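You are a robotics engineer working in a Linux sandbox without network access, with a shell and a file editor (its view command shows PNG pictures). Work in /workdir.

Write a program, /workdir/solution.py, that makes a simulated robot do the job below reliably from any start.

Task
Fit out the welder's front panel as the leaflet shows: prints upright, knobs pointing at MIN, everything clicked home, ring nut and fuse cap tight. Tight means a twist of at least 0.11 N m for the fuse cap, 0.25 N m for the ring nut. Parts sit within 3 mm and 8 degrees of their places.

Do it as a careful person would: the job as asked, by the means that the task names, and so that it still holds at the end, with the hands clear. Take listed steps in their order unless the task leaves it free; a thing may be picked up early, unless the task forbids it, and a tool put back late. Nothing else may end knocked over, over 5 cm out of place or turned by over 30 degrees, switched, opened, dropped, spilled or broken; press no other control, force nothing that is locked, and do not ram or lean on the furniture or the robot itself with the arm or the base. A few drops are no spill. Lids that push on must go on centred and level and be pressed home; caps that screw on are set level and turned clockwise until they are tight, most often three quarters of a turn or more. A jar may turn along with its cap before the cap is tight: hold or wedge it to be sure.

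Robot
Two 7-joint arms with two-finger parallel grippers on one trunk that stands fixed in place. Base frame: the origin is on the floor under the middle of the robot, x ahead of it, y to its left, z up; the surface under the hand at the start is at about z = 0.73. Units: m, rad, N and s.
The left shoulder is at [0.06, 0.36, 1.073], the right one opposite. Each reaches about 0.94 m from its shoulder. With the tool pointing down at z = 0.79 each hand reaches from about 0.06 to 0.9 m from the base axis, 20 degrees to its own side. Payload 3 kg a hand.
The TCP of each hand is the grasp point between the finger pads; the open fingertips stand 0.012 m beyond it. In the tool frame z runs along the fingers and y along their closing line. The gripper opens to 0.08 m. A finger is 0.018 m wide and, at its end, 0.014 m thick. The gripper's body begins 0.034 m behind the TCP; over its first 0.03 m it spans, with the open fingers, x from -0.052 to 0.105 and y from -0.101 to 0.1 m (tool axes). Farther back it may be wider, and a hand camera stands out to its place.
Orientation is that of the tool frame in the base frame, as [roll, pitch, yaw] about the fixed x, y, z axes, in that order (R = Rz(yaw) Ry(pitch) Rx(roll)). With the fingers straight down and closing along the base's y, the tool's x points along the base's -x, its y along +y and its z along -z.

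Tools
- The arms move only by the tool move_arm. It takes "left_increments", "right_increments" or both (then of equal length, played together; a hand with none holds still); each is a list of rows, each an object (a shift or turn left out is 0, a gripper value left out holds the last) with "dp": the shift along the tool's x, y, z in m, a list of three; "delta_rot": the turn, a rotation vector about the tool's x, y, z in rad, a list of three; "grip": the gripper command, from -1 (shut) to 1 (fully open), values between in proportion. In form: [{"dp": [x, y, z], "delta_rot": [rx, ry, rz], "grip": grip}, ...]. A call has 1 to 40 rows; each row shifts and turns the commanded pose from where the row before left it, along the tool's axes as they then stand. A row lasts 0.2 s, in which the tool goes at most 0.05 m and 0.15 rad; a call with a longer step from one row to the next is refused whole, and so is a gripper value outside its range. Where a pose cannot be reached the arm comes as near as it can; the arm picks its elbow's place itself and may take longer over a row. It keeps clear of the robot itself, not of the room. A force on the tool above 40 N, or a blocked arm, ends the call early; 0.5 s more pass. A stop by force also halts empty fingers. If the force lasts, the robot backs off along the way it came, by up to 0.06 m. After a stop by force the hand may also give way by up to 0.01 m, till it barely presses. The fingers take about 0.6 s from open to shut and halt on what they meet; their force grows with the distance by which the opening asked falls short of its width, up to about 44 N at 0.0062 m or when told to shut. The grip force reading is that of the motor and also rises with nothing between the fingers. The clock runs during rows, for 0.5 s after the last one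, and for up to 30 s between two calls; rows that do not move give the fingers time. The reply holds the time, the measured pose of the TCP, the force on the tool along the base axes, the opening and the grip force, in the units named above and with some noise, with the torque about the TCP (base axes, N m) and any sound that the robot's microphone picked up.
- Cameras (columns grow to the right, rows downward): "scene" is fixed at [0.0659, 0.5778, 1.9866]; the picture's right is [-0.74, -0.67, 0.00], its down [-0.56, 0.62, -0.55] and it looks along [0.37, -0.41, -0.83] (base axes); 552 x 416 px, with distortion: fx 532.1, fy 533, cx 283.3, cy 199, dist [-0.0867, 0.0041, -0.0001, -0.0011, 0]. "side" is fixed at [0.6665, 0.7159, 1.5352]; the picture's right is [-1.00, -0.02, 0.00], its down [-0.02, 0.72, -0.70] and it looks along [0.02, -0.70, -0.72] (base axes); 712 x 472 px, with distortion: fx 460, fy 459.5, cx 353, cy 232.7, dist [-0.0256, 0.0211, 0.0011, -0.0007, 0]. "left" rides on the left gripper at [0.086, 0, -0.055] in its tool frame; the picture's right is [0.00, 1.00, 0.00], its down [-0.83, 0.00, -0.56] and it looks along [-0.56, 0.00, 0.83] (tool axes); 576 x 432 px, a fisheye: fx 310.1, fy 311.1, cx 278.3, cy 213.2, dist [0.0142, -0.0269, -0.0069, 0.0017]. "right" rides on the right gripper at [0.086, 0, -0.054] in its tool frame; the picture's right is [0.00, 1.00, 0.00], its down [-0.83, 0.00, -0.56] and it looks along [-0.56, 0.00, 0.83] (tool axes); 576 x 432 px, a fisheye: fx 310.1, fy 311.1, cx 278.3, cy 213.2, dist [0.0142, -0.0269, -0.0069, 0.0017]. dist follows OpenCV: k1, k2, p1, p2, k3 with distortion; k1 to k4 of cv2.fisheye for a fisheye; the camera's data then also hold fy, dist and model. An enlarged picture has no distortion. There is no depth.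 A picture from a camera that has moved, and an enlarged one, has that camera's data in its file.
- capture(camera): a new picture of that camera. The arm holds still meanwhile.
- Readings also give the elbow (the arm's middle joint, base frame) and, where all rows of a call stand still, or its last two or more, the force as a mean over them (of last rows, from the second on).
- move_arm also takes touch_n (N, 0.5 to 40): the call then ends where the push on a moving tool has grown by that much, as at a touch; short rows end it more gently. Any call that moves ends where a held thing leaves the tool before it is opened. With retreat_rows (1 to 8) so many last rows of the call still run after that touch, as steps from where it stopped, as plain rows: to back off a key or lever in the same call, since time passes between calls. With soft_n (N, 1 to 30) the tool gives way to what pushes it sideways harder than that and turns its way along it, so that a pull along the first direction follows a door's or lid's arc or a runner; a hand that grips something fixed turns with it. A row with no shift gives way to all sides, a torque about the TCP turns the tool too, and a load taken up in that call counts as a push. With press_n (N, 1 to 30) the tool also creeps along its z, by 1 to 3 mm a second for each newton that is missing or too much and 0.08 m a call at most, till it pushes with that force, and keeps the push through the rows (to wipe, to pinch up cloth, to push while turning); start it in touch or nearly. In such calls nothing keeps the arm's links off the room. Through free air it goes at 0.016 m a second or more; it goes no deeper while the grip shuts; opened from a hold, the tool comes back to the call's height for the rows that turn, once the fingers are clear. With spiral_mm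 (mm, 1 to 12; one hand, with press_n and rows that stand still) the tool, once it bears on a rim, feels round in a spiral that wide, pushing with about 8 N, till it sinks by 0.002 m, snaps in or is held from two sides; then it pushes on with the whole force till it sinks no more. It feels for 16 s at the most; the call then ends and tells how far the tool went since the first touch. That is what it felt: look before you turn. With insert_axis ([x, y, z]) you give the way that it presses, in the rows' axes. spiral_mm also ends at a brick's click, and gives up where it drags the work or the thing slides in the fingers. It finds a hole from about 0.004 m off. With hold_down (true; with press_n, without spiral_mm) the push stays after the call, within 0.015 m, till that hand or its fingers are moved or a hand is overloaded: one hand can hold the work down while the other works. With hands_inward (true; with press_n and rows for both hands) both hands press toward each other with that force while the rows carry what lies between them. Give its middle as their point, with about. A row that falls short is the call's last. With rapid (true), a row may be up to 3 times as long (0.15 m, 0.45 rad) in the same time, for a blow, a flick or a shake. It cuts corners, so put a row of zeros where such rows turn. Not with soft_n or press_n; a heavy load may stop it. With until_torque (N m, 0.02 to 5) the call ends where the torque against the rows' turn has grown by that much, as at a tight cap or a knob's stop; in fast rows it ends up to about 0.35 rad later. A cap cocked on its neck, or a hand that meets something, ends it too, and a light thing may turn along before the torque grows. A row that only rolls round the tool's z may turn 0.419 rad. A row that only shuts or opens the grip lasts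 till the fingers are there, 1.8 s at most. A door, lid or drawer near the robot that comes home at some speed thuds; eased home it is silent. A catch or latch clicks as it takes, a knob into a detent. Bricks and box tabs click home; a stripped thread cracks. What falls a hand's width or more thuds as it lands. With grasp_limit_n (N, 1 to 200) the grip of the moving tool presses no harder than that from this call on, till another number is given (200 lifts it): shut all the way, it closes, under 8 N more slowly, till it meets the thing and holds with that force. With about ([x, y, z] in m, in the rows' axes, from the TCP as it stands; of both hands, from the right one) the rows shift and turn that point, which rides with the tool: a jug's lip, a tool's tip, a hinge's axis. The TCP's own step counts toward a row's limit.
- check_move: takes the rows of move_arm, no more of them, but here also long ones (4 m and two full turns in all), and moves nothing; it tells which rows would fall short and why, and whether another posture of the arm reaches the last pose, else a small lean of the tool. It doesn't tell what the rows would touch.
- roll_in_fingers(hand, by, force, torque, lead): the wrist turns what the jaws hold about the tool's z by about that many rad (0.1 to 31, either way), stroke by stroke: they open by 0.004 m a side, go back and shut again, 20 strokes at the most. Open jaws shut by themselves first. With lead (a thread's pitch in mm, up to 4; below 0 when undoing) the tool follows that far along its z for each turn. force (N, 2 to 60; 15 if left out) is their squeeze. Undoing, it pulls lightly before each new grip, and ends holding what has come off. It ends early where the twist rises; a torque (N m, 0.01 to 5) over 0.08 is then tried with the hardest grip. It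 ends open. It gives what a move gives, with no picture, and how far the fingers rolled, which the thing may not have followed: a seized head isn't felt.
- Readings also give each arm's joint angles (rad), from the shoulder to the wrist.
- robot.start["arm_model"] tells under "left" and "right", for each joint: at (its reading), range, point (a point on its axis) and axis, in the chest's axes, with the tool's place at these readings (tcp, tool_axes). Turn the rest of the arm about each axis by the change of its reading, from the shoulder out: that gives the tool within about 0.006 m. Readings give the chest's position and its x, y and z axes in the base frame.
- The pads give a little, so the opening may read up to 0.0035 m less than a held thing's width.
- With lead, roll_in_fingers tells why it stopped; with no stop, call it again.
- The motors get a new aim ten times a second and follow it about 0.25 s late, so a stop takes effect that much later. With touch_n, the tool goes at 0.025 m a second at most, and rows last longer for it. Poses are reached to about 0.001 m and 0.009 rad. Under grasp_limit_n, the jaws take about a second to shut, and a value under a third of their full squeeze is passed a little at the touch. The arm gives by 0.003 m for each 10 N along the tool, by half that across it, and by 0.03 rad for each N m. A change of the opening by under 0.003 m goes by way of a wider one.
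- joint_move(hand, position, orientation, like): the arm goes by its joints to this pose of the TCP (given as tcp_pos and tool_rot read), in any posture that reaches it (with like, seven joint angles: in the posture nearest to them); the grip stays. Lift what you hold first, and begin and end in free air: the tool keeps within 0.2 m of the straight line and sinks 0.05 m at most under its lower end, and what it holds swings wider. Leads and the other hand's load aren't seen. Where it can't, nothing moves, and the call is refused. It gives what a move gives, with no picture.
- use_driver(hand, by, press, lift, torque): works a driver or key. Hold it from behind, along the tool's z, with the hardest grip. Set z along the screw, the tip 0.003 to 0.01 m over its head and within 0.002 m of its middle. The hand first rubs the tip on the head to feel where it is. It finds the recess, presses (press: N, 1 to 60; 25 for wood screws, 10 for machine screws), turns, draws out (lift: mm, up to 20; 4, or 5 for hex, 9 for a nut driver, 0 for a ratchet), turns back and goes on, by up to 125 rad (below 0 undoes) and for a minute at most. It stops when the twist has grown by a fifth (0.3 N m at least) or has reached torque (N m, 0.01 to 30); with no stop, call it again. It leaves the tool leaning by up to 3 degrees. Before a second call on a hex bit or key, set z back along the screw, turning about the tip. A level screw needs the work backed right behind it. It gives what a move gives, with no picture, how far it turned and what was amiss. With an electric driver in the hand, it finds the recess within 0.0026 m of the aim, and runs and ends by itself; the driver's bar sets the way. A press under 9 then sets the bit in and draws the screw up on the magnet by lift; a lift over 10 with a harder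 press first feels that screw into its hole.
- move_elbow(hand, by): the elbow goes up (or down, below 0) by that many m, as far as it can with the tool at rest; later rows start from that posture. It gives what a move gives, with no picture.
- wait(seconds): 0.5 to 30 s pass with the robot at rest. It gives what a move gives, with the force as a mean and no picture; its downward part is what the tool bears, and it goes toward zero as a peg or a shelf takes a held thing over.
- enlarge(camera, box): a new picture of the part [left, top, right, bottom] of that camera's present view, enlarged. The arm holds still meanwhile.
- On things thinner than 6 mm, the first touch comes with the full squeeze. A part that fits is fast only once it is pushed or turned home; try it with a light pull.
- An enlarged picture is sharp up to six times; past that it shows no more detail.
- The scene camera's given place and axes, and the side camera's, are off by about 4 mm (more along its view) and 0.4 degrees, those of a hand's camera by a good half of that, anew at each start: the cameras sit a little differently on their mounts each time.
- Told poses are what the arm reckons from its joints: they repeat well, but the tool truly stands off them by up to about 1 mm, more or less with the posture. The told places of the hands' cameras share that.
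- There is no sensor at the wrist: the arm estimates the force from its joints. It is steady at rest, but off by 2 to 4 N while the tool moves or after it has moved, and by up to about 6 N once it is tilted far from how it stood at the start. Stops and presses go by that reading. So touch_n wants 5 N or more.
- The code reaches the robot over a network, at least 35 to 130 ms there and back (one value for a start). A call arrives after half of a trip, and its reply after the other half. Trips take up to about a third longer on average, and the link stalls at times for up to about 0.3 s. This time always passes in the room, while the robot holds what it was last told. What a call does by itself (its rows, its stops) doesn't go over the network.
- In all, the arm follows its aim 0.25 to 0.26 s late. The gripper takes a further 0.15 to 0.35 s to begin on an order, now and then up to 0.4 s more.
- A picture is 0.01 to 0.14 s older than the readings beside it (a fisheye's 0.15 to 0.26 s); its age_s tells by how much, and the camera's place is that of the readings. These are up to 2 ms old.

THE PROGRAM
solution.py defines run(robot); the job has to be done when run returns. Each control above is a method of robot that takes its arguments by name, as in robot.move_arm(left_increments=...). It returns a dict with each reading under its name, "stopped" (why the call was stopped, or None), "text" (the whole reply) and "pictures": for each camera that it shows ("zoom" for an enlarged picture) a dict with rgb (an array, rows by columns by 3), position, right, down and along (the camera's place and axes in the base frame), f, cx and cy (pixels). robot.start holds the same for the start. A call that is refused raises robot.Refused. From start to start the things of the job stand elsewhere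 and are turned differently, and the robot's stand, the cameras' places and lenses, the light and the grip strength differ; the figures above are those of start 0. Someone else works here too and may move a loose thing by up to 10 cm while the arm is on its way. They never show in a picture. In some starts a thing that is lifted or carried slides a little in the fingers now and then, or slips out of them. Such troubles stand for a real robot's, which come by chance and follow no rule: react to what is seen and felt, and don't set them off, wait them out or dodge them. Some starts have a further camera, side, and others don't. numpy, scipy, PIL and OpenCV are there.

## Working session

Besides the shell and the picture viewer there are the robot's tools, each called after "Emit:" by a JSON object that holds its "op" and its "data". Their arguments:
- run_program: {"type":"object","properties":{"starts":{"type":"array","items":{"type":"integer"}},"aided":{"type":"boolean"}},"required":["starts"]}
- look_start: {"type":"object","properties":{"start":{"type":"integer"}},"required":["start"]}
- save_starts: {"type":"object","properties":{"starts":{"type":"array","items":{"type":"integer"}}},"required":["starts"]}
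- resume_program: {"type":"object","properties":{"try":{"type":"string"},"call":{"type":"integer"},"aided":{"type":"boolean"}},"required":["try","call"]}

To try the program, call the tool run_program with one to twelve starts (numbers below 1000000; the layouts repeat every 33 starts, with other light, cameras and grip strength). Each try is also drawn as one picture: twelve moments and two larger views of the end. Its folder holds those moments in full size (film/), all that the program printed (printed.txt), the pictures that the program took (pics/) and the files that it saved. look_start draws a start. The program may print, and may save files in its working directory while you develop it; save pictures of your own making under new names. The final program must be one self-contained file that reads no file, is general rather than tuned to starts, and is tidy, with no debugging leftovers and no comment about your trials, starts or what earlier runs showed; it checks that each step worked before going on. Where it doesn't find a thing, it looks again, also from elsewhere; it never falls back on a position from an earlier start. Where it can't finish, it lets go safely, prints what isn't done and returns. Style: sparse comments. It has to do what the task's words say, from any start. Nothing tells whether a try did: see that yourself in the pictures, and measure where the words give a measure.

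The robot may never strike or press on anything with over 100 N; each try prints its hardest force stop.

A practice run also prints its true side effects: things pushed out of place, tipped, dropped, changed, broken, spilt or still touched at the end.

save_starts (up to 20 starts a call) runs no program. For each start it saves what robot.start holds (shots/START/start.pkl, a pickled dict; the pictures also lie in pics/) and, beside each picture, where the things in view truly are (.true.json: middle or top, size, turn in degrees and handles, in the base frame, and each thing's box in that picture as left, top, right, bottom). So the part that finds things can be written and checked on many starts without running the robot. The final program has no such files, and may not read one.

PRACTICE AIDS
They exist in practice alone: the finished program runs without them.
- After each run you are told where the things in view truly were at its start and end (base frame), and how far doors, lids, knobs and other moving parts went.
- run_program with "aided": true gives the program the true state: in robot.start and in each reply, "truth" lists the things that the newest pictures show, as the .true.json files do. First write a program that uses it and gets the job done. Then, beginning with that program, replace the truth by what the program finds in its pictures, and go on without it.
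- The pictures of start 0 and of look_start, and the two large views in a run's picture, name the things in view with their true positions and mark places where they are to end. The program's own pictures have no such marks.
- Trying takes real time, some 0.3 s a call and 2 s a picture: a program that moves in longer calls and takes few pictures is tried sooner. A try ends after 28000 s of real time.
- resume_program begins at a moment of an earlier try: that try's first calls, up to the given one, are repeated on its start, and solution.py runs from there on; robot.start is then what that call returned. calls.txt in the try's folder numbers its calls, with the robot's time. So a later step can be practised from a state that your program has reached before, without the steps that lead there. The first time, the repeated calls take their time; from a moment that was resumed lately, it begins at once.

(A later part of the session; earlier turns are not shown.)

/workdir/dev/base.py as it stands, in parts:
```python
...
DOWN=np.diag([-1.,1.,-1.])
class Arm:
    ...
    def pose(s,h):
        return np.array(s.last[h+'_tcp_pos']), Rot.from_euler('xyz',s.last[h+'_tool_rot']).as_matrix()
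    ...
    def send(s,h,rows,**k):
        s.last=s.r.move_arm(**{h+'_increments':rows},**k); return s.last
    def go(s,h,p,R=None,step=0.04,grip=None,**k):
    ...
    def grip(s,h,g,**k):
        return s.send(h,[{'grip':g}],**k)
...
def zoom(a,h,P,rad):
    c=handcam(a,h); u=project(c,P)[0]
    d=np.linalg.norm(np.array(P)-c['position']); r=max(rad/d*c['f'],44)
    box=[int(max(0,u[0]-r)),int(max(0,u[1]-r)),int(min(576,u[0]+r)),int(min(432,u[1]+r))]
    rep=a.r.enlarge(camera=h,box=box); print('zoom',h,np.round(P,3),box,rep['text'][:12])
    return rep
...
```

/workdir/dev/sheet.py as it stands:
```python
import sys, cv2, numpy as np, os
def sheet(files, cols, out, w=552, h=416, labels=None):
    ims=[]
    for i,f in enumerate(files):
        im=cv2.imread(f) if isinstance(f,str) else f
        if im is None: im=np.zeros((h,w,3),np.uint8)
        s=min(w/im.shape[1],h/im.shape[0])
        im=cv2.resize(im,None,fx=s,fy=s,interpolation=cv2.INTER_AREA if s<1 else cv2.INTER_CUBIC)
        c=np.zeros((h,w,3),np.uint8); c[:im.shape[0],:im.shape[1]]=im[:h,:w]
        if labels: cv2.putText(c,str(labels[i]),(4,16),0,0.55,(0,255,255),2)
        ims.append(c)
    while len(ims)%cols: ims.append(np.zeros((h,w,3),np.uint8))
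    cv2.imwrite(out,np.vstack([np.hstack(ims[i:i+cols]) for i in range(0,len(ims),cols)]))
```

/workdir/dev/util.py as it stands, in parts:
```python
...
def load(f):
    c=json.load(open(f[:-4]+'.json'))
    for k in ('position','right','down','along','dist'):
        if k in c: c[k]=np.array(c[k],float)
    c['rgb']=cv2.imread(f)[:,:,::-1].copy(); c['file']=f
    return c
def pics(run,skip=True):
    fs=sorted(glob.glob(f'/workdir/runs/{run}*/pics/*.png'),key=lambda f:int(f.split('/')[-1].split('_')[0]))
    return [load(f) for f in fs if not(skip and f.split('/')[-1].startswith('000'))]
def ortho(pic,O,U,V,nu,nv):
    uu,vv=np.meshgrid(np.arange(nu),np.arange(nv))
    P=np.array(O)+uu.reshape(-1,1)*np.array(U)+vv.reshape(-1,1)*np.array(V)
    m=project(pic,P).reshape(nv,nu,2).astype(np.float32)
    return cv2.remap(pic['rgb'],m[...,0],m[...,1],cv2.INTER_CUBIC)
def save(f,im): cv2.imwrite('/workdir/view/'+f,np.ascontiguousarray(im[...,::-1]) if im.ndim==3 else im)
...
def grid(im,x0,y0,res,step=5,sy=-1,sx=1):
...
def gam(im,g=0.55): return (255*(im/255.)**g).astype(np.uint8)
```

View /workdir/view/a.png

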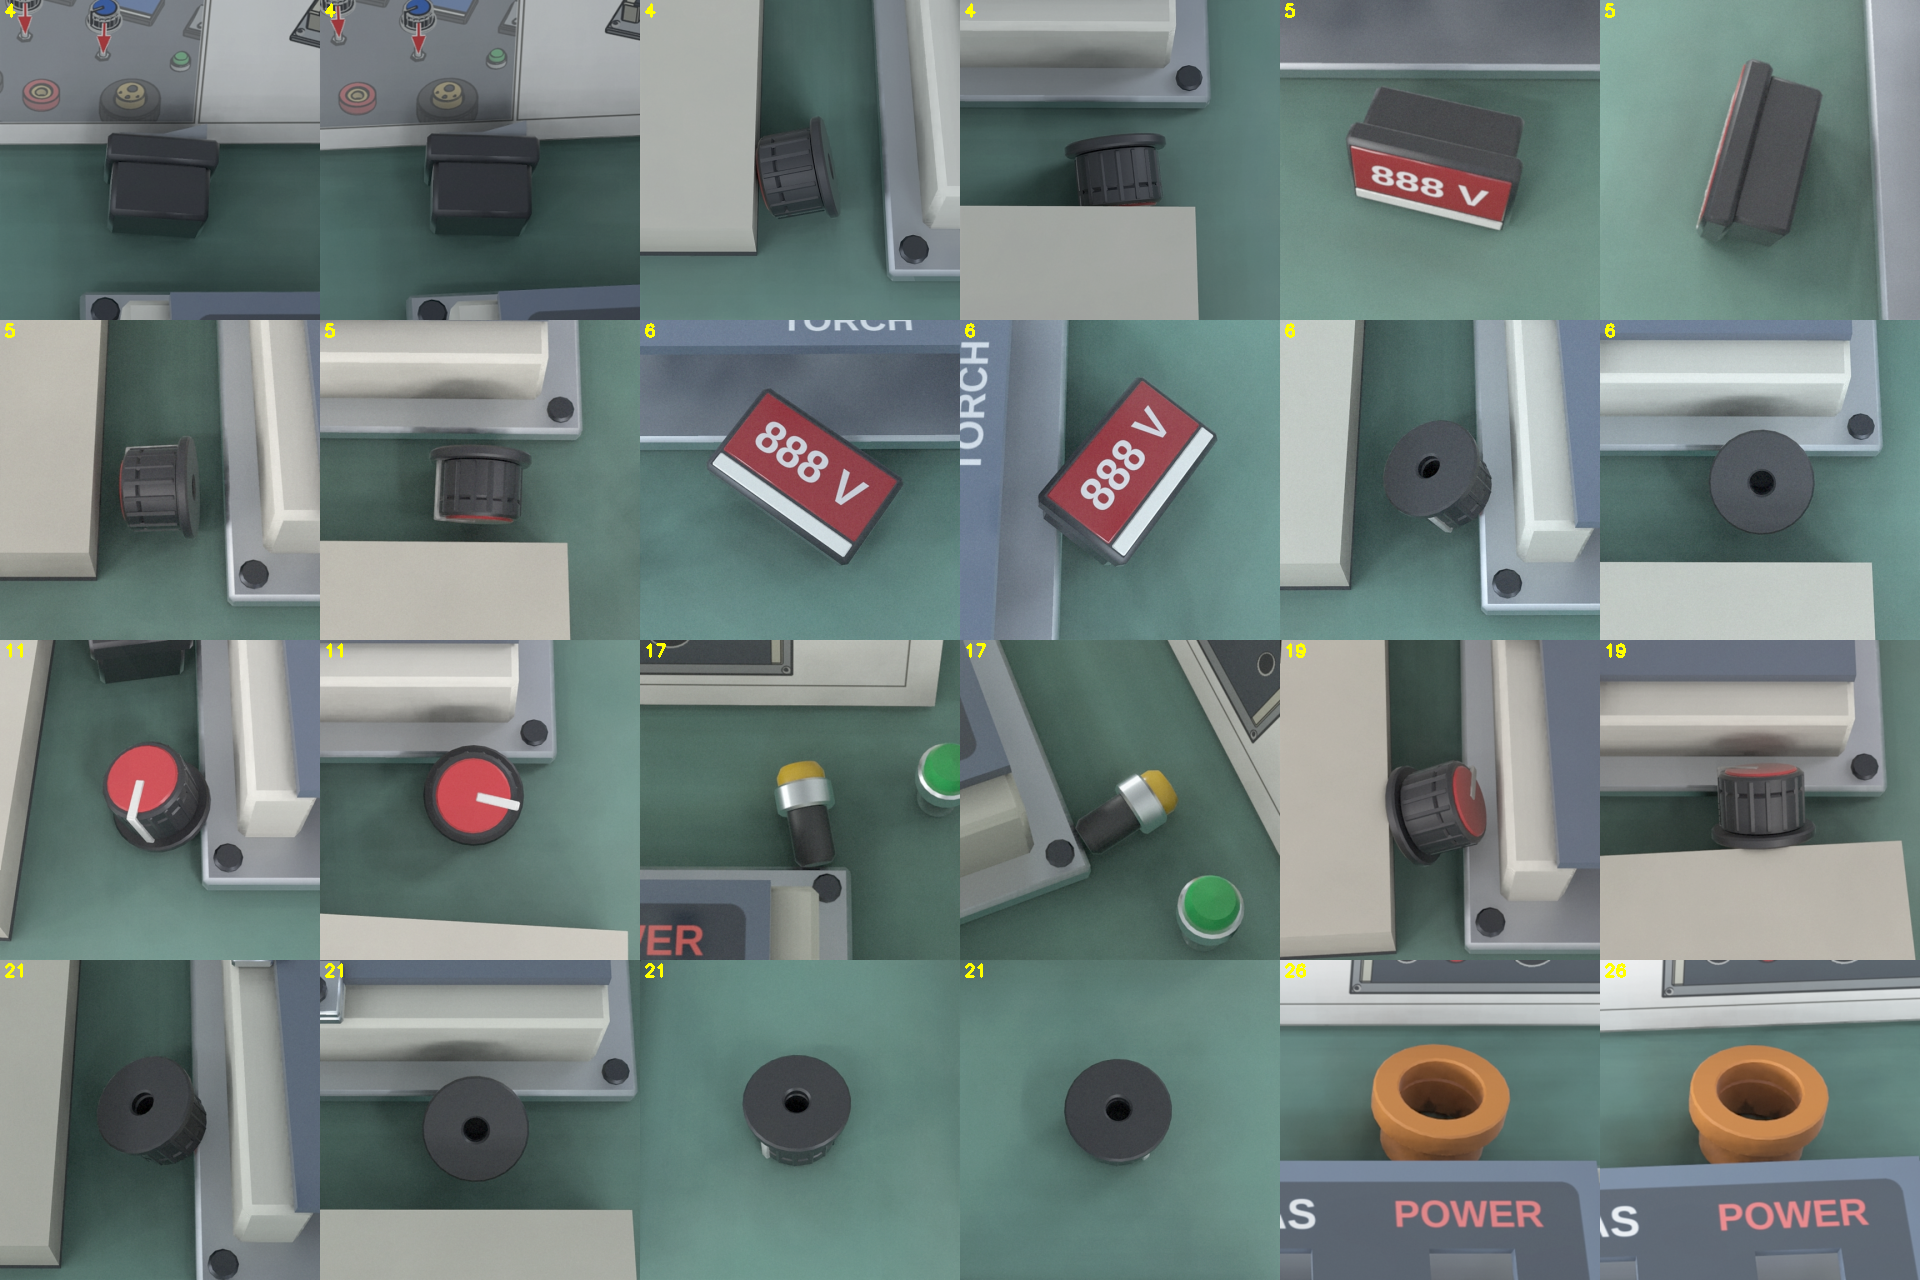

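```bash
cd /workdir; ls -l --time-style=full-iso -d runs/008*/film.png runs/007*/film.png runs/008*/solution.py | awk '{print $7,$9}'; cat dev/base.py | sed "s/^        print('go'.*/        if r['stopped'] or np.linalg.norm(p1-p)>0.004: print('go',h,np.round(p,4),np.round((p1-p)*1000,1),r['stopped'])/; s/; print('zoom'.*//" > dev/base2.py; cat >> dev/base2.py <<'E'
STD=('clock','left_','right_','chest','left joints','right joints')
def say(tag,r,h):
    extra=[l for l in r['text'].split('\n') if not l.startswith(STD)]
    print(tag,'t',r['clock'],'p',np.round(np.array(r[h+'_tcp_pos'])*1000,1),'rot',r[h+'_tool_rot'],'F',r[h+'_force'],'M',r[h+'_moment'],'op',r[h+'_opening'],extra)
def settle(a,h,p,R,n=3):
    for i in range(n):
        q,Q=a.pose(h)
        if np.linalg.norm(q-p)<0.0003: break
        a.go(h,p,R)
def G(w): return w/0.04-1
E
cat dev/base2.py > solution.py; cat >> solution.py <<'E'
def run(robot):
    a=Arm(robot)
    T={t['name']:t for t in robot.start['truth']}
    C=np.array([0.6598,-0.0696,0.771])
    def hole(u,v): return C+np.array([v,-u,0])/1000
    a.go('left',[0.45,0.35,1.0],DOWN)
    jobs=[('right','ready lens',(48,16),17.5,0,0.017),('right','insulating bush',(32,-60),15,12,0.039),('right','torch connector',(32,-60),24,22,0.026),
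          ('right','ring nut',(32,-60),8,40,0.052),('right','panel fuse',(104,-56),24,14,0.006),('right','fuse cap',(104,-56),10,28,0.023),
          ('left','plus terminal',(-48,-66),18,0,0.032),('left','voltage knob',(-88,4),6,18,0.024)]
    for h,n,uv,tip,clear,w in jobs:
        if n=='plus terminal': a.go('right',[0.45,-0.35,1.0],DOWN)
        t=T[n]; c=np.array(t['centre']); foot=t['foot_top_z'][0]; d=(tip+12)/1000
        a.go(h,[c[0],c[1],0.88],DOWN,grip=min(1,G(w+0.016)))
        g=np.array([c[0],c[1],foot+d]); a.go(h,g+[0,0,0.02],DOWN); a.go(h,g,DOWN,step=0.01); settle(a,h,g,DOWN)
        r=a.grip(h,-1); say('grip '+n,r,h)
        a.go(h,[c[0],c[1],0.88],DOWN)
        q=hole(*uv)+[0,0,d+clear/1000+0.004]
        a.go(h,[q[0],q[1],0.88],DOWN); a.go(h,q,DOWN,step=0.02); settle(a,h,q,DOWN); say(' hover',a.last,h)
        zoom(a,h,q-[0,0,0.025],0.035)
        r=a.send(h,[{}]*10,press_n=12 if n in('ring nut','fuse cap','panel fuse') else 25,spiral_mm=3); say(' spiral',r,h); print('  keys',[k for k in r if not k.startswith(STD)])
        zoom(a,h,np.array(r[h+'_tcp_pos'])-[0,0,0.02],0.035)
        if n in('ring nut','fuse cap'):
            for k in range(3):
                r=a.last=robot.roll_in_fingers(hand=h,by=12,force=30,torque=0.35 if n=='ring nut' else 0.16,lead=2); say(' roll',r,h)
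                if 'twist' in r['text'] or 'tight' in r['text']: break
        else:
            r=a.send(h,[{'dp':[0,0,-0.001]}]*8+[{}]*2); say(' pull 8mm',r,h)
            r=a.send(h,[{'dp':[0,0,0.001]}]*4+[{}]*2); say(' back 4mm',r,h)
        a.grip(h,min(1,G(w+0.012))); p,R=a.pose(h); a.go(h,p+[0,0,0.05],DOWN); zoom(a,h,hole(*uv)+[0,0,0.01],0.035)
        a.go(h,[p[0],p[1],0.88],DOWN)
E
```

```text
00:00:00.000000000 runs/007_start0/film.png
00:00:00.000000000 runs/008_start11/film.png
16:23:20.495493338 runs/008_start11/solution.py
00:00:00.000000000 runs/008_start17/film.png
16:24:13.398432819 runs/008_start17/solution.py
00:00:00.000000000 runs/008_start19/film.png
16:24:07.530331027 runs/008_start19/solution.py
00:00:00.000000000 runs/008_start21/film.png
16:23:21.593158083 runs/008_start21/solution.py
00:00:00.000000000 runs/008_start26/film.png
16:24:13.622135096 runs/008_start26/solution.py
00:00:00.000000000 runs/008_start4/film.png
16:23:19.603125563 runs/008_start4/solution.py
00:00:00.000000000 runs/008_start5/film.png
16:24:17.228916083 runs/008_start5/solution.py
00:00:00.000000000 runs/008_start6/film.png
16:23:17.921145277 runs/008_start6/solution.py
```

Emit:
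{"op": "run_program", "data": {"starts": [0], "aided": true}}

```text
start 0: the program ran to its end; ended at 446 s after 170 calls; force stops 10, the hardest at 54 N; side effects: none; picture: runs/009_start0/film.png
truly, at the start (base frame, m): insulating bush middle [0.579, -0.497, 0.741], turned 100.0 degrees; torch connector middle [0.521, -0.253, 0.748], turned 121.0 degrees; panel fuse middle [0.625, -0.324, 0.75], turned -85.0 degrees; volt meter middle [0.516, 0.024, 0.742], turned 73.0 degrees; amp meter middle [0.789, 0.029, 0.747], turned -177.0 degrees; gas rocker middle [0.498, 0.334, 0.745], turned -20.0 degrees; power rocker middle [0.851, 0.372, 0.745], turned 32.0 degrees; voltage knob middle [0.594, 0.161, 0.763], turned -1.0 degrees; speed knob middle [0.596, 0.318, 0.763], turned -91.0 degrees; ready lens middle [0.554, -0.351, 0.745], turned -150.0 degrees; overheat lens middle [0.462, -0.425, 0.745], turned -9.0 degrees; minus terminal middle [0.874, 0.205, 0.745], turned 99.0 degrees; plus terminal middle [0.492, 0.174, 0.745], turned 43.0 degrees; ring nut middle [0.766, -0.343, 0.765], turned -85.0 degrees; fuse cap middle [0.642, -0.408, 0.765], turned -69.0 degrees; control parts board middle [0.667, 0.238, 0.742], turned -91.0 degrees
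truly, at the end (base frame, m): insulating bush middle [0.67, -0.49, 0.741], turned 99.0 degrees; torch connector middle [0.521, -0.253, 0.748], turned 121.0 degrees; panel fuse middle [0.604, -0.174, 0.774], turned -79.0 degrees; volt meter middle [0.516, 0.024, 0.742], turned 73.0 degrees; amp meter middle [0.789, 0.029, 0.747], turned -177.0 degrees; gas rocker middle [0.498, 0.334, 0.745], turned -20.0 degrees; power rocker middle [0.851, 0.372, 0.745], turned 32.0 degrees; voltage knob middle [0.664, 0.018, 0.784], turned -1.0 degrees; speed knob middle [0.596, 0.318, 0.763], turned -91.0 degrees; ready lens middle [0.676, -0.118, 0.77], turned -150.0 degrees; overheat lens middle [0.462, -0.425, 0.745], turned -9.0 degrees; minus terminal middle [0.874, 0.205, 0.745], turned 99.0 degrees; plus terminal middle [0.594, -0.022, 0.769], turned 44.0 degrees; ring nut middle [0.6, -0.102, 0.785], turned -81.0 degrees; fuse cap middle [0.604, -0.174, 0.784], turned -60.0 degrees; control parts board middle [0.667, 0.238, 0.742], turned -91.0 degrees
M [0.01, -0.06, -0.03] op 0.0348 ['stops so far: 10, the hardest at 54 N', 'fingers rolled: 6.702', 'strokes: 5', 'stopped: the twist at the wrist rose to the torque asked for']
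grip plus terminal t 405.1 p [492.  174.2 760.4] rot [-3.136, -0.002, 3.136] F [1.5, 0.4, -0.1] M [-0.12, 0.13, -0.02] op 0.0304 ['stops so far: 10, the hardest at 54 N']
 hover t 411.7 p [594.5 -21.6 804.9] rot [-3.14, 0.011, -3.138] F [0.2, 0.0, -1.5] M [0.0, -0.03, -0.15] op 0.0304 ['stops so far: 10, the hardest at 54 N']
 spiral t 414.9 p [594.  -20.8 783.4] rot [3.14, 0.007, -3.138] F [0.1, 1.4, 1.1] M [-0.14, 0.14, 0.05] op 0.0304 ['the left tool went since the first touch: [-0.0004, 0.0001, -0.0007]', 'heard: snap', 'stops so far: 10, the hardest at 54 N', 'stopped in row 10 (left hand): it sank and bears again, or is held from two sides; the commanded pose is now the measured one']
  keys ['stopped', 'text', 'the left tool went since the first touch', 'heard', 'stops so far', 'stopped in row 10 (left hand)', 'truth', 'pictures']
 pull 8mm t 417.6 p [593.8 -20.7 791.2] rot [3.14, 0.007, -3.138] F [0.7, -0.5, -2.8] M [0.04, -0.03, -0.19] op 0.0304 ['heard: pop', 'stops so far: 10, the hardest at 54 N']
 back 4mm t 419.4 p [594.1 -20.7 787.4] rot [3.14, 0.007, -3.138] F [-0.1, -1.1, -0.1] M [0.14, -0.22, -0.02] op 0.0304 ['stops so far: 10, the hardest at 54 N']
grip voltage knob t 429.2 p [594.  161.1 772.1] rot [3.14, 0.001, -3.14] F [0.2, -1.3, 0.4] M [0.1, -0.12, -0.14] op 0.0232 ['stops so far: 10, the hardest at 54 N']
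 hover t 434.7 p [663.9  18.3 810.8] rot [3.142, 0.0, 3.136] F [0.1, 0.2, -0.2] M [-0.1, -0.1, -0.03] op 0.0232 ['stops so far: 10, the hardest at 54 N']
 spiral t 438.1 p [664.3  18.9 790.7] rot [3.138, 0.002, 3.137] F [0.9, -0.2, 2.3] M [0.11, -0.01, -0.04] op 0.0232 ['the left tool went since the first touch: [-0.0003, 0.0004, -0.0105]', 'stops so far: 10, the hardest at 54 N', 'stopped in row 10 (left hand): it sank and bears again, or is held from two sides; the commanded pose is now the measured one']
  keys ['stopped', 'text', 'the left tool went since the first touch', 'stops so far', 'stopped in row 10 (left hand)', 'truth', 'pictures']
 pull 8mm t 440.8 p [664.3  18.7 798.3] rot [3.14, 0.002, 3.137] F [1.0, -0.4, -1.7] M [0.1, 0.0, -0.31] op 0.0232 ['stops so far: 10, the hardest at 54 N']
 back 4mm t 442.6 p [664.6  19.  794. ] rot [3.138, 0.002, 3.137] F [0.6, 0.4, 1.9] M [0.15, -0.1, -0.09] op 0.0232 ['stops so far: 10, the hardest at 54 N']
```

```bash
cd /workdir; sed -e "s/'stops so far[^']*',\? \?//g; s/; the commanded pose is now the measured one//g; s/(the readings are from after the stop)//g; s/ rot \[[^]]*\]//" runs/009_start0/printed.txt | grep -v '^  keys' | cut -c1-330 | head -48
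```

```text
grip ready lens t 6.1 p [ 554.2 -350.8  759.6] F [-0.1, 2.0, 0.6] M [-0.12, -0.04, 0.12] op 0.0156 []
 hover t 13.6 p [ 676.2 -118.5  804.6] F [-0.3, 0.6, 0.3] M [-0.09, -0.02, 0.0] op 0.0154 []
 spiral t 16.5 p [ 676.5 -117.8  784. ] F [-2.3, 1.0, 2.2] M [-0.13, -0.21, 0.08] op 0.0152 ['the right tool went since the first touch: [0.0001, -0.0005, -0.0003]', 'heard: snap', 'stopped in row 10 (right hand): it sank and bears again, or is held from two sides']
 pull 8mm t 19.2 p [ 676.4 -117.3  791.7] F [0.0, 1.1, -0.8] M [-0.13, -0.01, -0.02] op 0.0152 ['heard: pop']
 back 4mm t 21.0 p [ 676.4 -117.3  787.4] F [-1.6, 0.8, 0.0] M [-0.11, -0.03, 0.03] op 0.0152 []
grip insulating bush t 33.1 p [ 578.9 -497.6  757. ] F [-1.1, 1.9, -0.5] M [-0.1, -0.22, 0.16] op 0.0 []
 hover t 41.1 p [ 600.4 -101.3  814.5] F [-1.3, 2.1, 0.5] M [-0.12, -0.29, 0.15] op 0.0 []
 spiral t 60.7 p [ 600.5 -100.9  774.7] F [-6.3, -7.0, 8.7] M [0.18, -0.45, 0.08] op 0.0 ['the right tool went since the first touch: [0.0006, 0.0007, 0.0001]']
 pull 8mm t 63.4 p [ 600.5 -100.7  776.5] F [0.5, -3.6, -4.6] M [-0.03, -0.36, 0.08] op 0.0 []
 back 4mm t 65.2 p [ 600.5 -100.7  776.4] F [-3.0, -5.9, 3.1] M [0.16, -0.33, 0.13] op 0.0 []
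go right [ 0.6004 -0.1017  0.8258] [  0.   0. -50.] stopped in row 2 (right hand): the force on the tool passed its limit at 41 N 
go right [ 0.6004 -0.1017  0.88  ] [  0.    0.  -97.7] stopped in row 2 (right hand): the force on the tool passed its limit at 40 N 
go right [ 0.521 -0.253  0.88 ] [ 79.1 151.  -97.5] stopped in row 2 (right hand): the force on the tool passed its limit at 40 N 
go right [ 0.521 -0.253  0.786] [ 79.  151.   -3.4] stopped in row 2 (right hand): the force on the tool passed its limit at 40 N 
go right [ 0.521 -0.253  0.766] [ 78.8 150.9  16.9] stopped in row 3 (right hand): the force on the tool passed its limit at 54 N 
go right [ 0.521 -0.253  0.766] [ 78.6 150.8  17.3] stopped in row 2 (right hand): the force on the tool passed its limit at 53 N 
go right [ 0.521 -0.253  0.766] [ 78.2 150.6  17.5] stopped in row 2 (right hand): the force on the tool passed its limit at 53 N 
go right [ 0.521 -0.253  0.766] [ 78.1 150.5  17.8] stopped in row 2 (right hand): the force on the tool passed its limit at 54 N 
grip torch connector t 79.6 p [ 599.1 -102.4  783.8] F [5.2, 3.7, -3.2] M [-0.18, 0.1, 0.08] op 0.0 []
go right [ 0.521 -0.253  0.88 ] [ 78.1 150.5 -96.1] stopped in row 2 (right hand): the force on the tool passed its limit at 40 N 
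go right [ 0.5998 -0.1016  0.88  ] [ -0.   -0.7 -93.5] stopped in row 2 (right hand): the force on the tool passed its limit at 42 N 
 hover t 84.9 p [ 600.1 -102.3  832.7] F [-0.6, 1.5, 1.4] M [-0.17, -0.05, -0.05] op 0.0 []
 spiral t 104.5 p [600.3 -96.2 792.6] F [0.4, 4.1, 7.0] M [0.2, -0.34, -0.02] op 0.0002 ['the right tool went since the first touch: [0.0001, 0.0054, 0.0]', ]
 pull 8mm t 107.2 p [597.8 -97.6 796.4] F [0.7, 0.1, -0.1] M [0.19, -0.09, -0.02] op 0.0 []
 back 4mm t 109.0 p [598.1 -97.7 792.6] F [-2.4, 0.1, 1.5] M [0.2, -0.43, 0.13] op 0.0 []
grip ring nut t 120.7 p [ 765.4 -342.9  774. ] F [-1.3, 0.2, -1.4] M [-0.07, -0.13, 0.0] op 0.0512 []
 hover t 127.6 p [ 599.8 -101.9  834.6] F [-0.4, 0.8, 0.1] M [0.05, -0.21, 0.14] op 0.0512 []
 spiral t 146.9 p [ 599.3 -101.4  799.3] F [13.4, 2.2, 5.1] M [-0.16, -0.3, -0.11] op 0.051 ['the right tool went since the first touch: [-0.0001, 0.0, -0.0004]', ]
 roll t 200.6 p [ 600.8 -101.8  795.6] F [-0.5, 0.0, 0.6] M [0.11, -0.07, -0.04] op 0.0648 ['fingers rolled: 12.008', 'strokes: 6']
 roll t 245.6 p [ 600.2 -101.6  793.9] F [-1.5, 1.2, -0.5] M [-0.02, -0.22, 0.16] op 0.0756 ['fingers rolled: 6.981', 'strokes: 5', 'stopped: the twist at the wrist rose to the torque asked for']
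grip panel fuse t 257.1 p [ 625.  -324.1  770.1] F [-1.4, 2.8, 0.2] M [-0.1, -0.1, 0.14] op 0.0048 []
 hover t 260.9 p [ 603.6 -173.5  825. ] F [-0.5, 0.9, -0.2] M [-0.01, -0.13, 0.18] op 0.005 []
 spiral t 269.7 p [ 603.7 -174.3  794.3] F [-1.2, 1.1, 1.0] M [-0.03, -0.25, 0.0] op 0.005 ['the right tool went since the first touch: [-0.0007, -0.0009, -0.0001]', 'stopped in row 10 (right hand): it sank and bears again, or is held from two sides']
 pull 8mm t 272.4 p [ 603.7 -174.5  801.7] F [-1.3, 2.2, -1.4] M [-0.21, -0.27, -0.08] op 0.005 []
 back 4mm t 274.2 p [ 603.3 -174.5  798.1] F [-0.8, 0.1, 0.1] M [-0.01, -0.21, 0.12] op 0.005 []
grip fuse cap t 285.4 p [ 641.8 -407.7  775.7] F [-2.4, 1.5, 0.3] M [-0.09, -0.23, 0.02] op 0.0216 []
 hover t 291.9 p [ 603.4 -173.6  825. ] F [-1.1, 0.3, -0.2] M [-0.04, -0.13, 0.11] op 0.0216 []
 spiral t 299.3 p [ 603.8 -173.8  795.7] F [-1.6, 1.6, 2.5] M [-0.08, -0.28, 0.14] op 0.0214 ['the right tool went since the first touch: [-0.0001, 0.0, 0.0]', 'stopped in row 10 (right hand): it sank and bears again, or is held from two sides']
 roll t 352.0 p [ 604.1 -173.8  794. ] F [-1.7, 0.5, -0.7] M [0.15, -0.28, 0.09] op 0.0348 ['fingers rolled: 12.008', 'strokes: 6']
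 roll t 391.1 p [ 604.1 -174.2  792.7] F [-2.2, 1.5, -0.1] M [0.01, -0.06, -0.03] op 0.0348 ['fingers rolled: 6.702', 'strokes: 5', 'stopped: the twist at the wrist rose to the torque asked for']
grip plus terminal t 405.1 p [492.  174.2 760.4] F [1.5, 0.4, -0.1] M [-0.12, 0.13, -0.02] op 0.0304 []
 hover t 411.7 p [594.5 -21.6 804.9] F [0.2, 0.0, -1.5] M [0.0, -0.03, -0.15] op 0.0304 []
 spiral t 414.9 p [594.  -20.8 783.4] F [0.1, 1.4, 1.1] M [-0.14, 0.14, 0.05] op 0.0304 ['the left tool went since the first touch: [-0.0004, 0.0001, -0.0007]', 'heard: snap', 'stopped in row 10 (left hand): it sank and bears again, or is held from two sides']
 pull 8mm t 417.6 p [593.8 -20.7 791.2] F [0.7, -0.5, -2.8] M [0.04, -0.03, -0.19] op 0.0304 ['heard: pop', ]
 back 4mm t 419.4 p [594.1 -20.7 787.4] F [-0.1, -1.1, -0.1] M [0.14, -0.22, -0.02] op 0.0304 []
grip voltage knob t 429.2 p [594.  161.1 772.1] F [0.2, -1.3, 0.4] M [0.1, -0.12, -0.14] op 0.0232 []
 hover t 434.7 p [663.9  18.3 810.8] F [0.1, 0.2, -0.2] M [-0.1, -0.1, -0.03] op 0.0232 []
 spiral t 438.1 p [664.3  18.9 790.7] F [0.9, -0.2, 2.3] M [0.11, -0.01, -0.04] op 0.0232 ['the left tool went since the first touch: [-0.0003, 0.0004, -0.0105]', 'stopped in row 10 (left hand): it sank and bears again, or is held from two sides']
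```

```bash
cd /workdir
cd dev; python3 -c "
from util import *
P=pics('009'); print(len(P))
ims=[gam(p['rgb'][::-1,::-1,::-1].copy(),0.7) for p in P]
sheet([ims[i] for i in (0,1,2,3,9,11,12,13,14,15,17,18,21,22,23)],5,'../view/a.png',w=360,h=360)
"
```

```text
24
```

View /workdir/view/a.png

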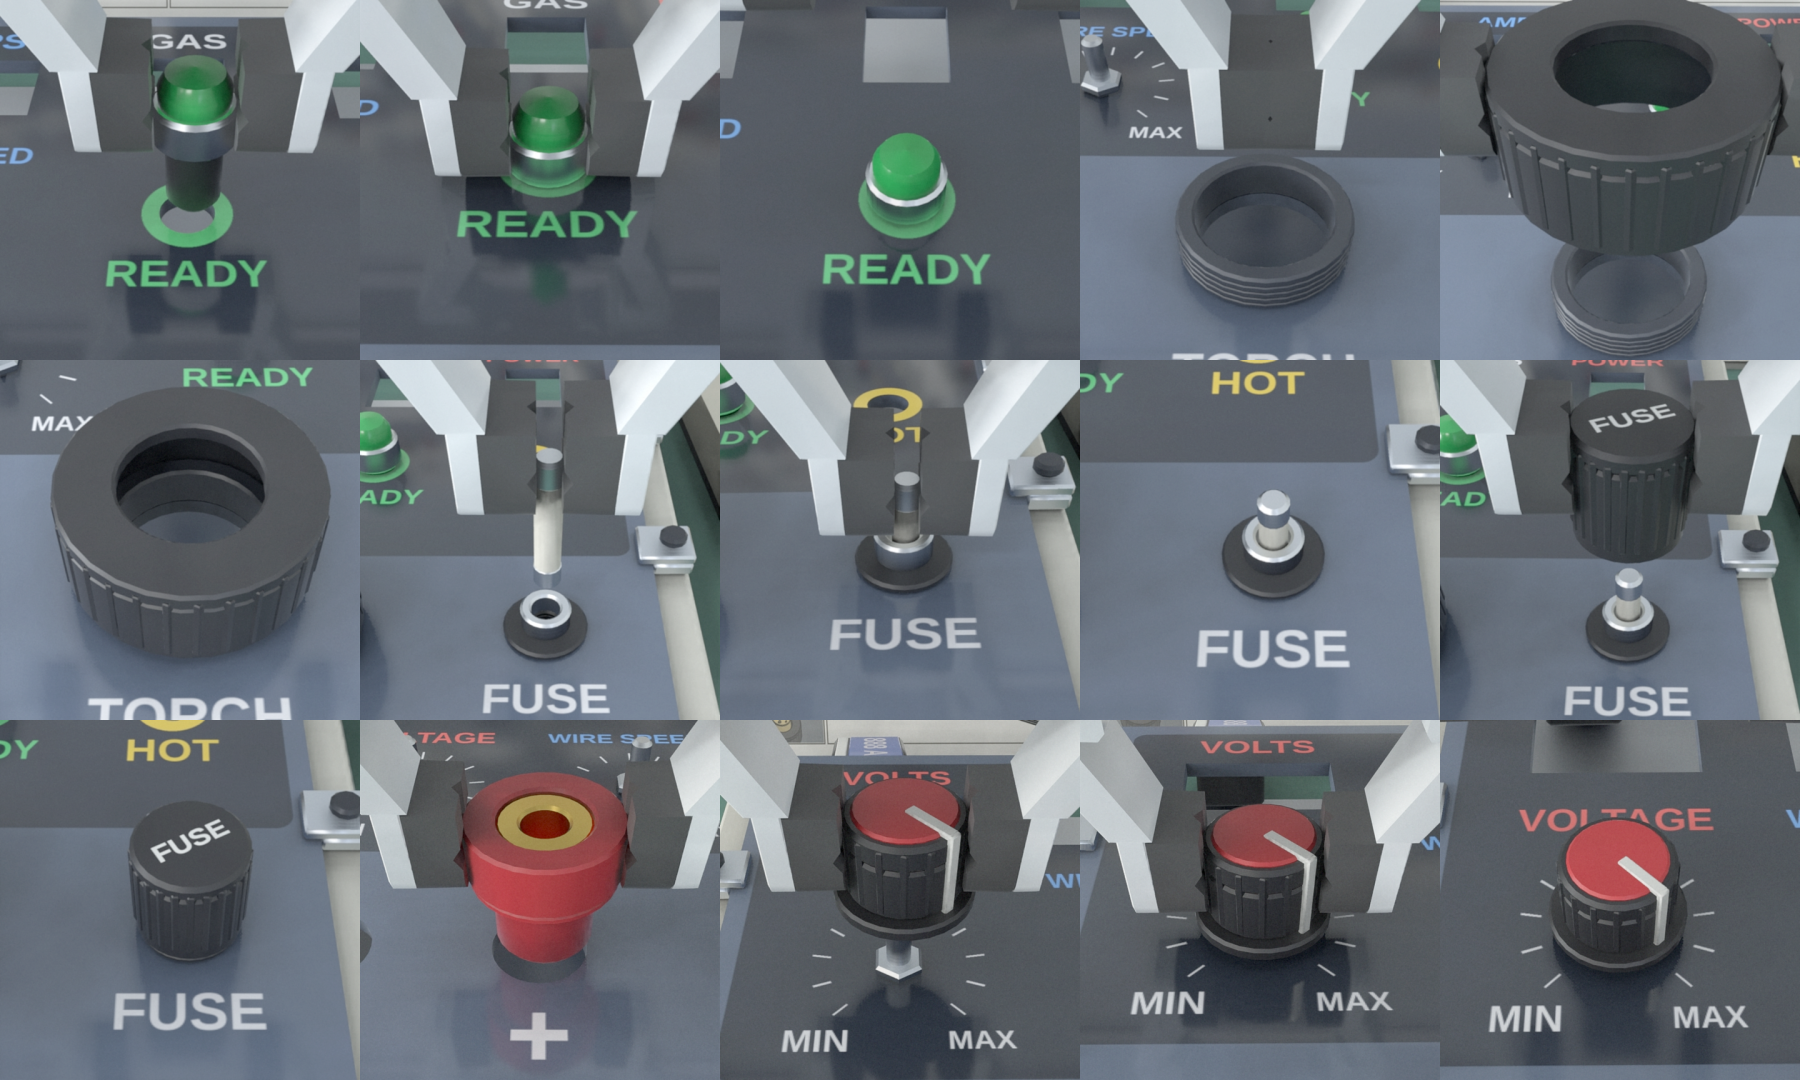

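```bash
cd /workdir/dev; cat > t3.py <<'E'
from util import *
import pickle
cams,he,X,pl=pickle.load(open('ba.pkl','rb'))
for c in cams: c['cx']-=0.25; c['cy']-=0.36
res=0.0002
ims=[ortho(p,[0.78,0.09,pl[0]],[0,-res,0],[-res,0,0],1600,1200) for p in cams]
M=np.median(ims,0).astype(np.uint8)
g=M.max(2).astype(np.float32); t=cv2.morphologyEx(g,cv2.MORPH_TOPHAT,np.ones((41,41),np.uint8))
m=(t>45).astype(np.uint8); m[:,:170]=0; m[:,1430:]=0; m[:110]=0; m[1120:]=0
n,lab,st,cen=cv2.connectedComponentsWithStats(cv2.dilate(m,np.ones((1,21),np.uint8)))
L=[]
for i in range(1,n):
    x,y,w,h,a=st[i]
    if a<1500: continue
    W=np.clip(t[y-5:y+h+5,x:x+w]/np.percentile(t[y-5:y+h+5,x:x+w],95)-0.3,0,0.5); yy,xx=np.mgrid[y-5:y+h+5,x:x+w]
    L.append(((W*xx).sum()/W.sum(),(W*yy).sum()/W.sum(),x+w/2,y+h/2,w-20,h))
L=np.array(L)
# frame from rings and signs
def near(u,v): return L[np.argmin(np.hypot(L[:,0]-u,L[:,1]-v))][:2]
src=np.array([near(1038,520),near(1298,519),near(299,1061),near(559,1061)]); dst=np.array([[48,16],[100,16],[-100,-92],[-48,-92]],float)
A,_=cv2.estimateAffinePartial2D(src*[1,-1],dst,method=cv2.LMEDS); print(A,np.hypot(*A[0,:2])*5,(src*[1,-1])@A[:,:2].T+A[:,2])
for l in L:
    c=(l[:2]*[1,-1])@A[:,:2].T+A[:,2]; b=(l[2:4]*[1,-1])@A[:,:2].T+A[:,2]
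    print(np.round(c,2),np.round(b,1),l[4]*.2,l[5]*.2)
o=np.linalg.solve(A[:,:2],-A[:,2]); print('origin',0.78+o[1]*res,0.09-o[0]*res)
# heights by plane sweep around chosen spots
def sweep(name,x,y,r,zs,use=range(16)):
    out=[]
    for z in zs:
        I=np.array([ortho(cams[k],[x+r,y+r,z],[0,-0.0004,0],[-0.0004,0,0],int(r*5000),int(r*5000)).astype(np.float32).mean(2) for k in use])
        I=np.array([i-cv2.GaussianBlur(i,(0,0),4) for i in I]); out.append((I.mean(0)**2).mean())
    print(name,round(zs[int(np.argmax(out))],4))
zs=np.arange(0.725,0.80,0.0005)
sweep('clamp screw',0.70,0.073,0.005,zs); sweep('clamp',0.70,0.067,0.006,zs); sweep('rail',0.59,0.071,0.008,zs); sweep('holder',0.604,-0.174,0.005,zs); sweep('shaft',0.664,0.018,0.0035,zs); sweep('collar',0.60,-0.102,0.022,zs)
out=[grid(gam(np.median([ortho(p,[0.87,0.12,z],[0,-0.0004,0],[-0.0004,0,0],950,900) for p in cams],0).astype(np.uint8),0.7),-190,210,0.4,step=20) for z in (0.73,0.736)]
save('a.png',np.hstack(out))
E
python3 t3.py
```

```text
[[ 1.99953518e-01  6.02341984e-04 -1.58985960e+02]
 [-6.02341984e-04  1.99953518e-01  1.20323681e+02]] 0.9997721250164888 [[ 48.0159635   16.01472352]
 [ 99.98522587  15.99131441]
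 [-48.00119501 -92.00603543]
 [-48.00119501 -92.00603543]]
[-17.83  90.11] [-17.9  89.9] 32.800000000000004 9.200000000000001
[47.92 89.82] [48.  89.9] 25.0 9.200000000000001
[-87.86  90.12] [-88.  90.] 37.4 9.0
[99.37 90.21] [99.9 89.9] 38.0 8.200000000000001
[-87.47  36.03] [-88.2  35.9] 48.2 8.0
[-18.48  36.14] [-18.1  36. ] 54.800000000000004 7.0
[48.02 16.01] [48.1 15.9] 21.6 21.6
[99.99 15.99] [100.1  15.9] 21.8 21.8
[-18.42   3.83] [-18.4   4. ] 10.8 12.200000000000001
[-88.26   3.6 ] [-88.7   4. ] 11.4 12.200000000000001
[99.26 -1.71] [100.3  -2.1] 24.200000000000003 9.0
[46.58 -1.87] [47.9 -2.1] 34.2 7.6000000000000005
[-37.29 -18.76] [-37.  -18.8] 15.200000000000001 6.800000000000001
[-107.23  -18.73] [-107.   -18.8] 15.200000000000001 6.800000000000001
[  0.47 -18.76] [  1.  -18.7] 15.600000000000001 5.6000000000000005
[-69.69 -18.75] [-69.1 -18.7] 15.4 5.6000000000000005
[107.23 -52.24] [107.3 -52.7] 12.600000000000001 6.6000000000000005
[106.87 -59.75] [106.9 -59.5] 9.8 6.2
[104.15 -77.92] [104.2 -78. ] 30.0 8.8
[-48.   -92.01] [-47.9 -92.1] 12.8 12.600000000000001
[ 32.03 -95.68] [ 31.7 -96. ] 38.400000000000006 8.4
origin 0.6601284782876521 -0.06938402138285982
clamp screw 0.775
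clamp 0.7725
rail 0.765
holder 0.7785
shaft 0.7845
collar 0.781
```

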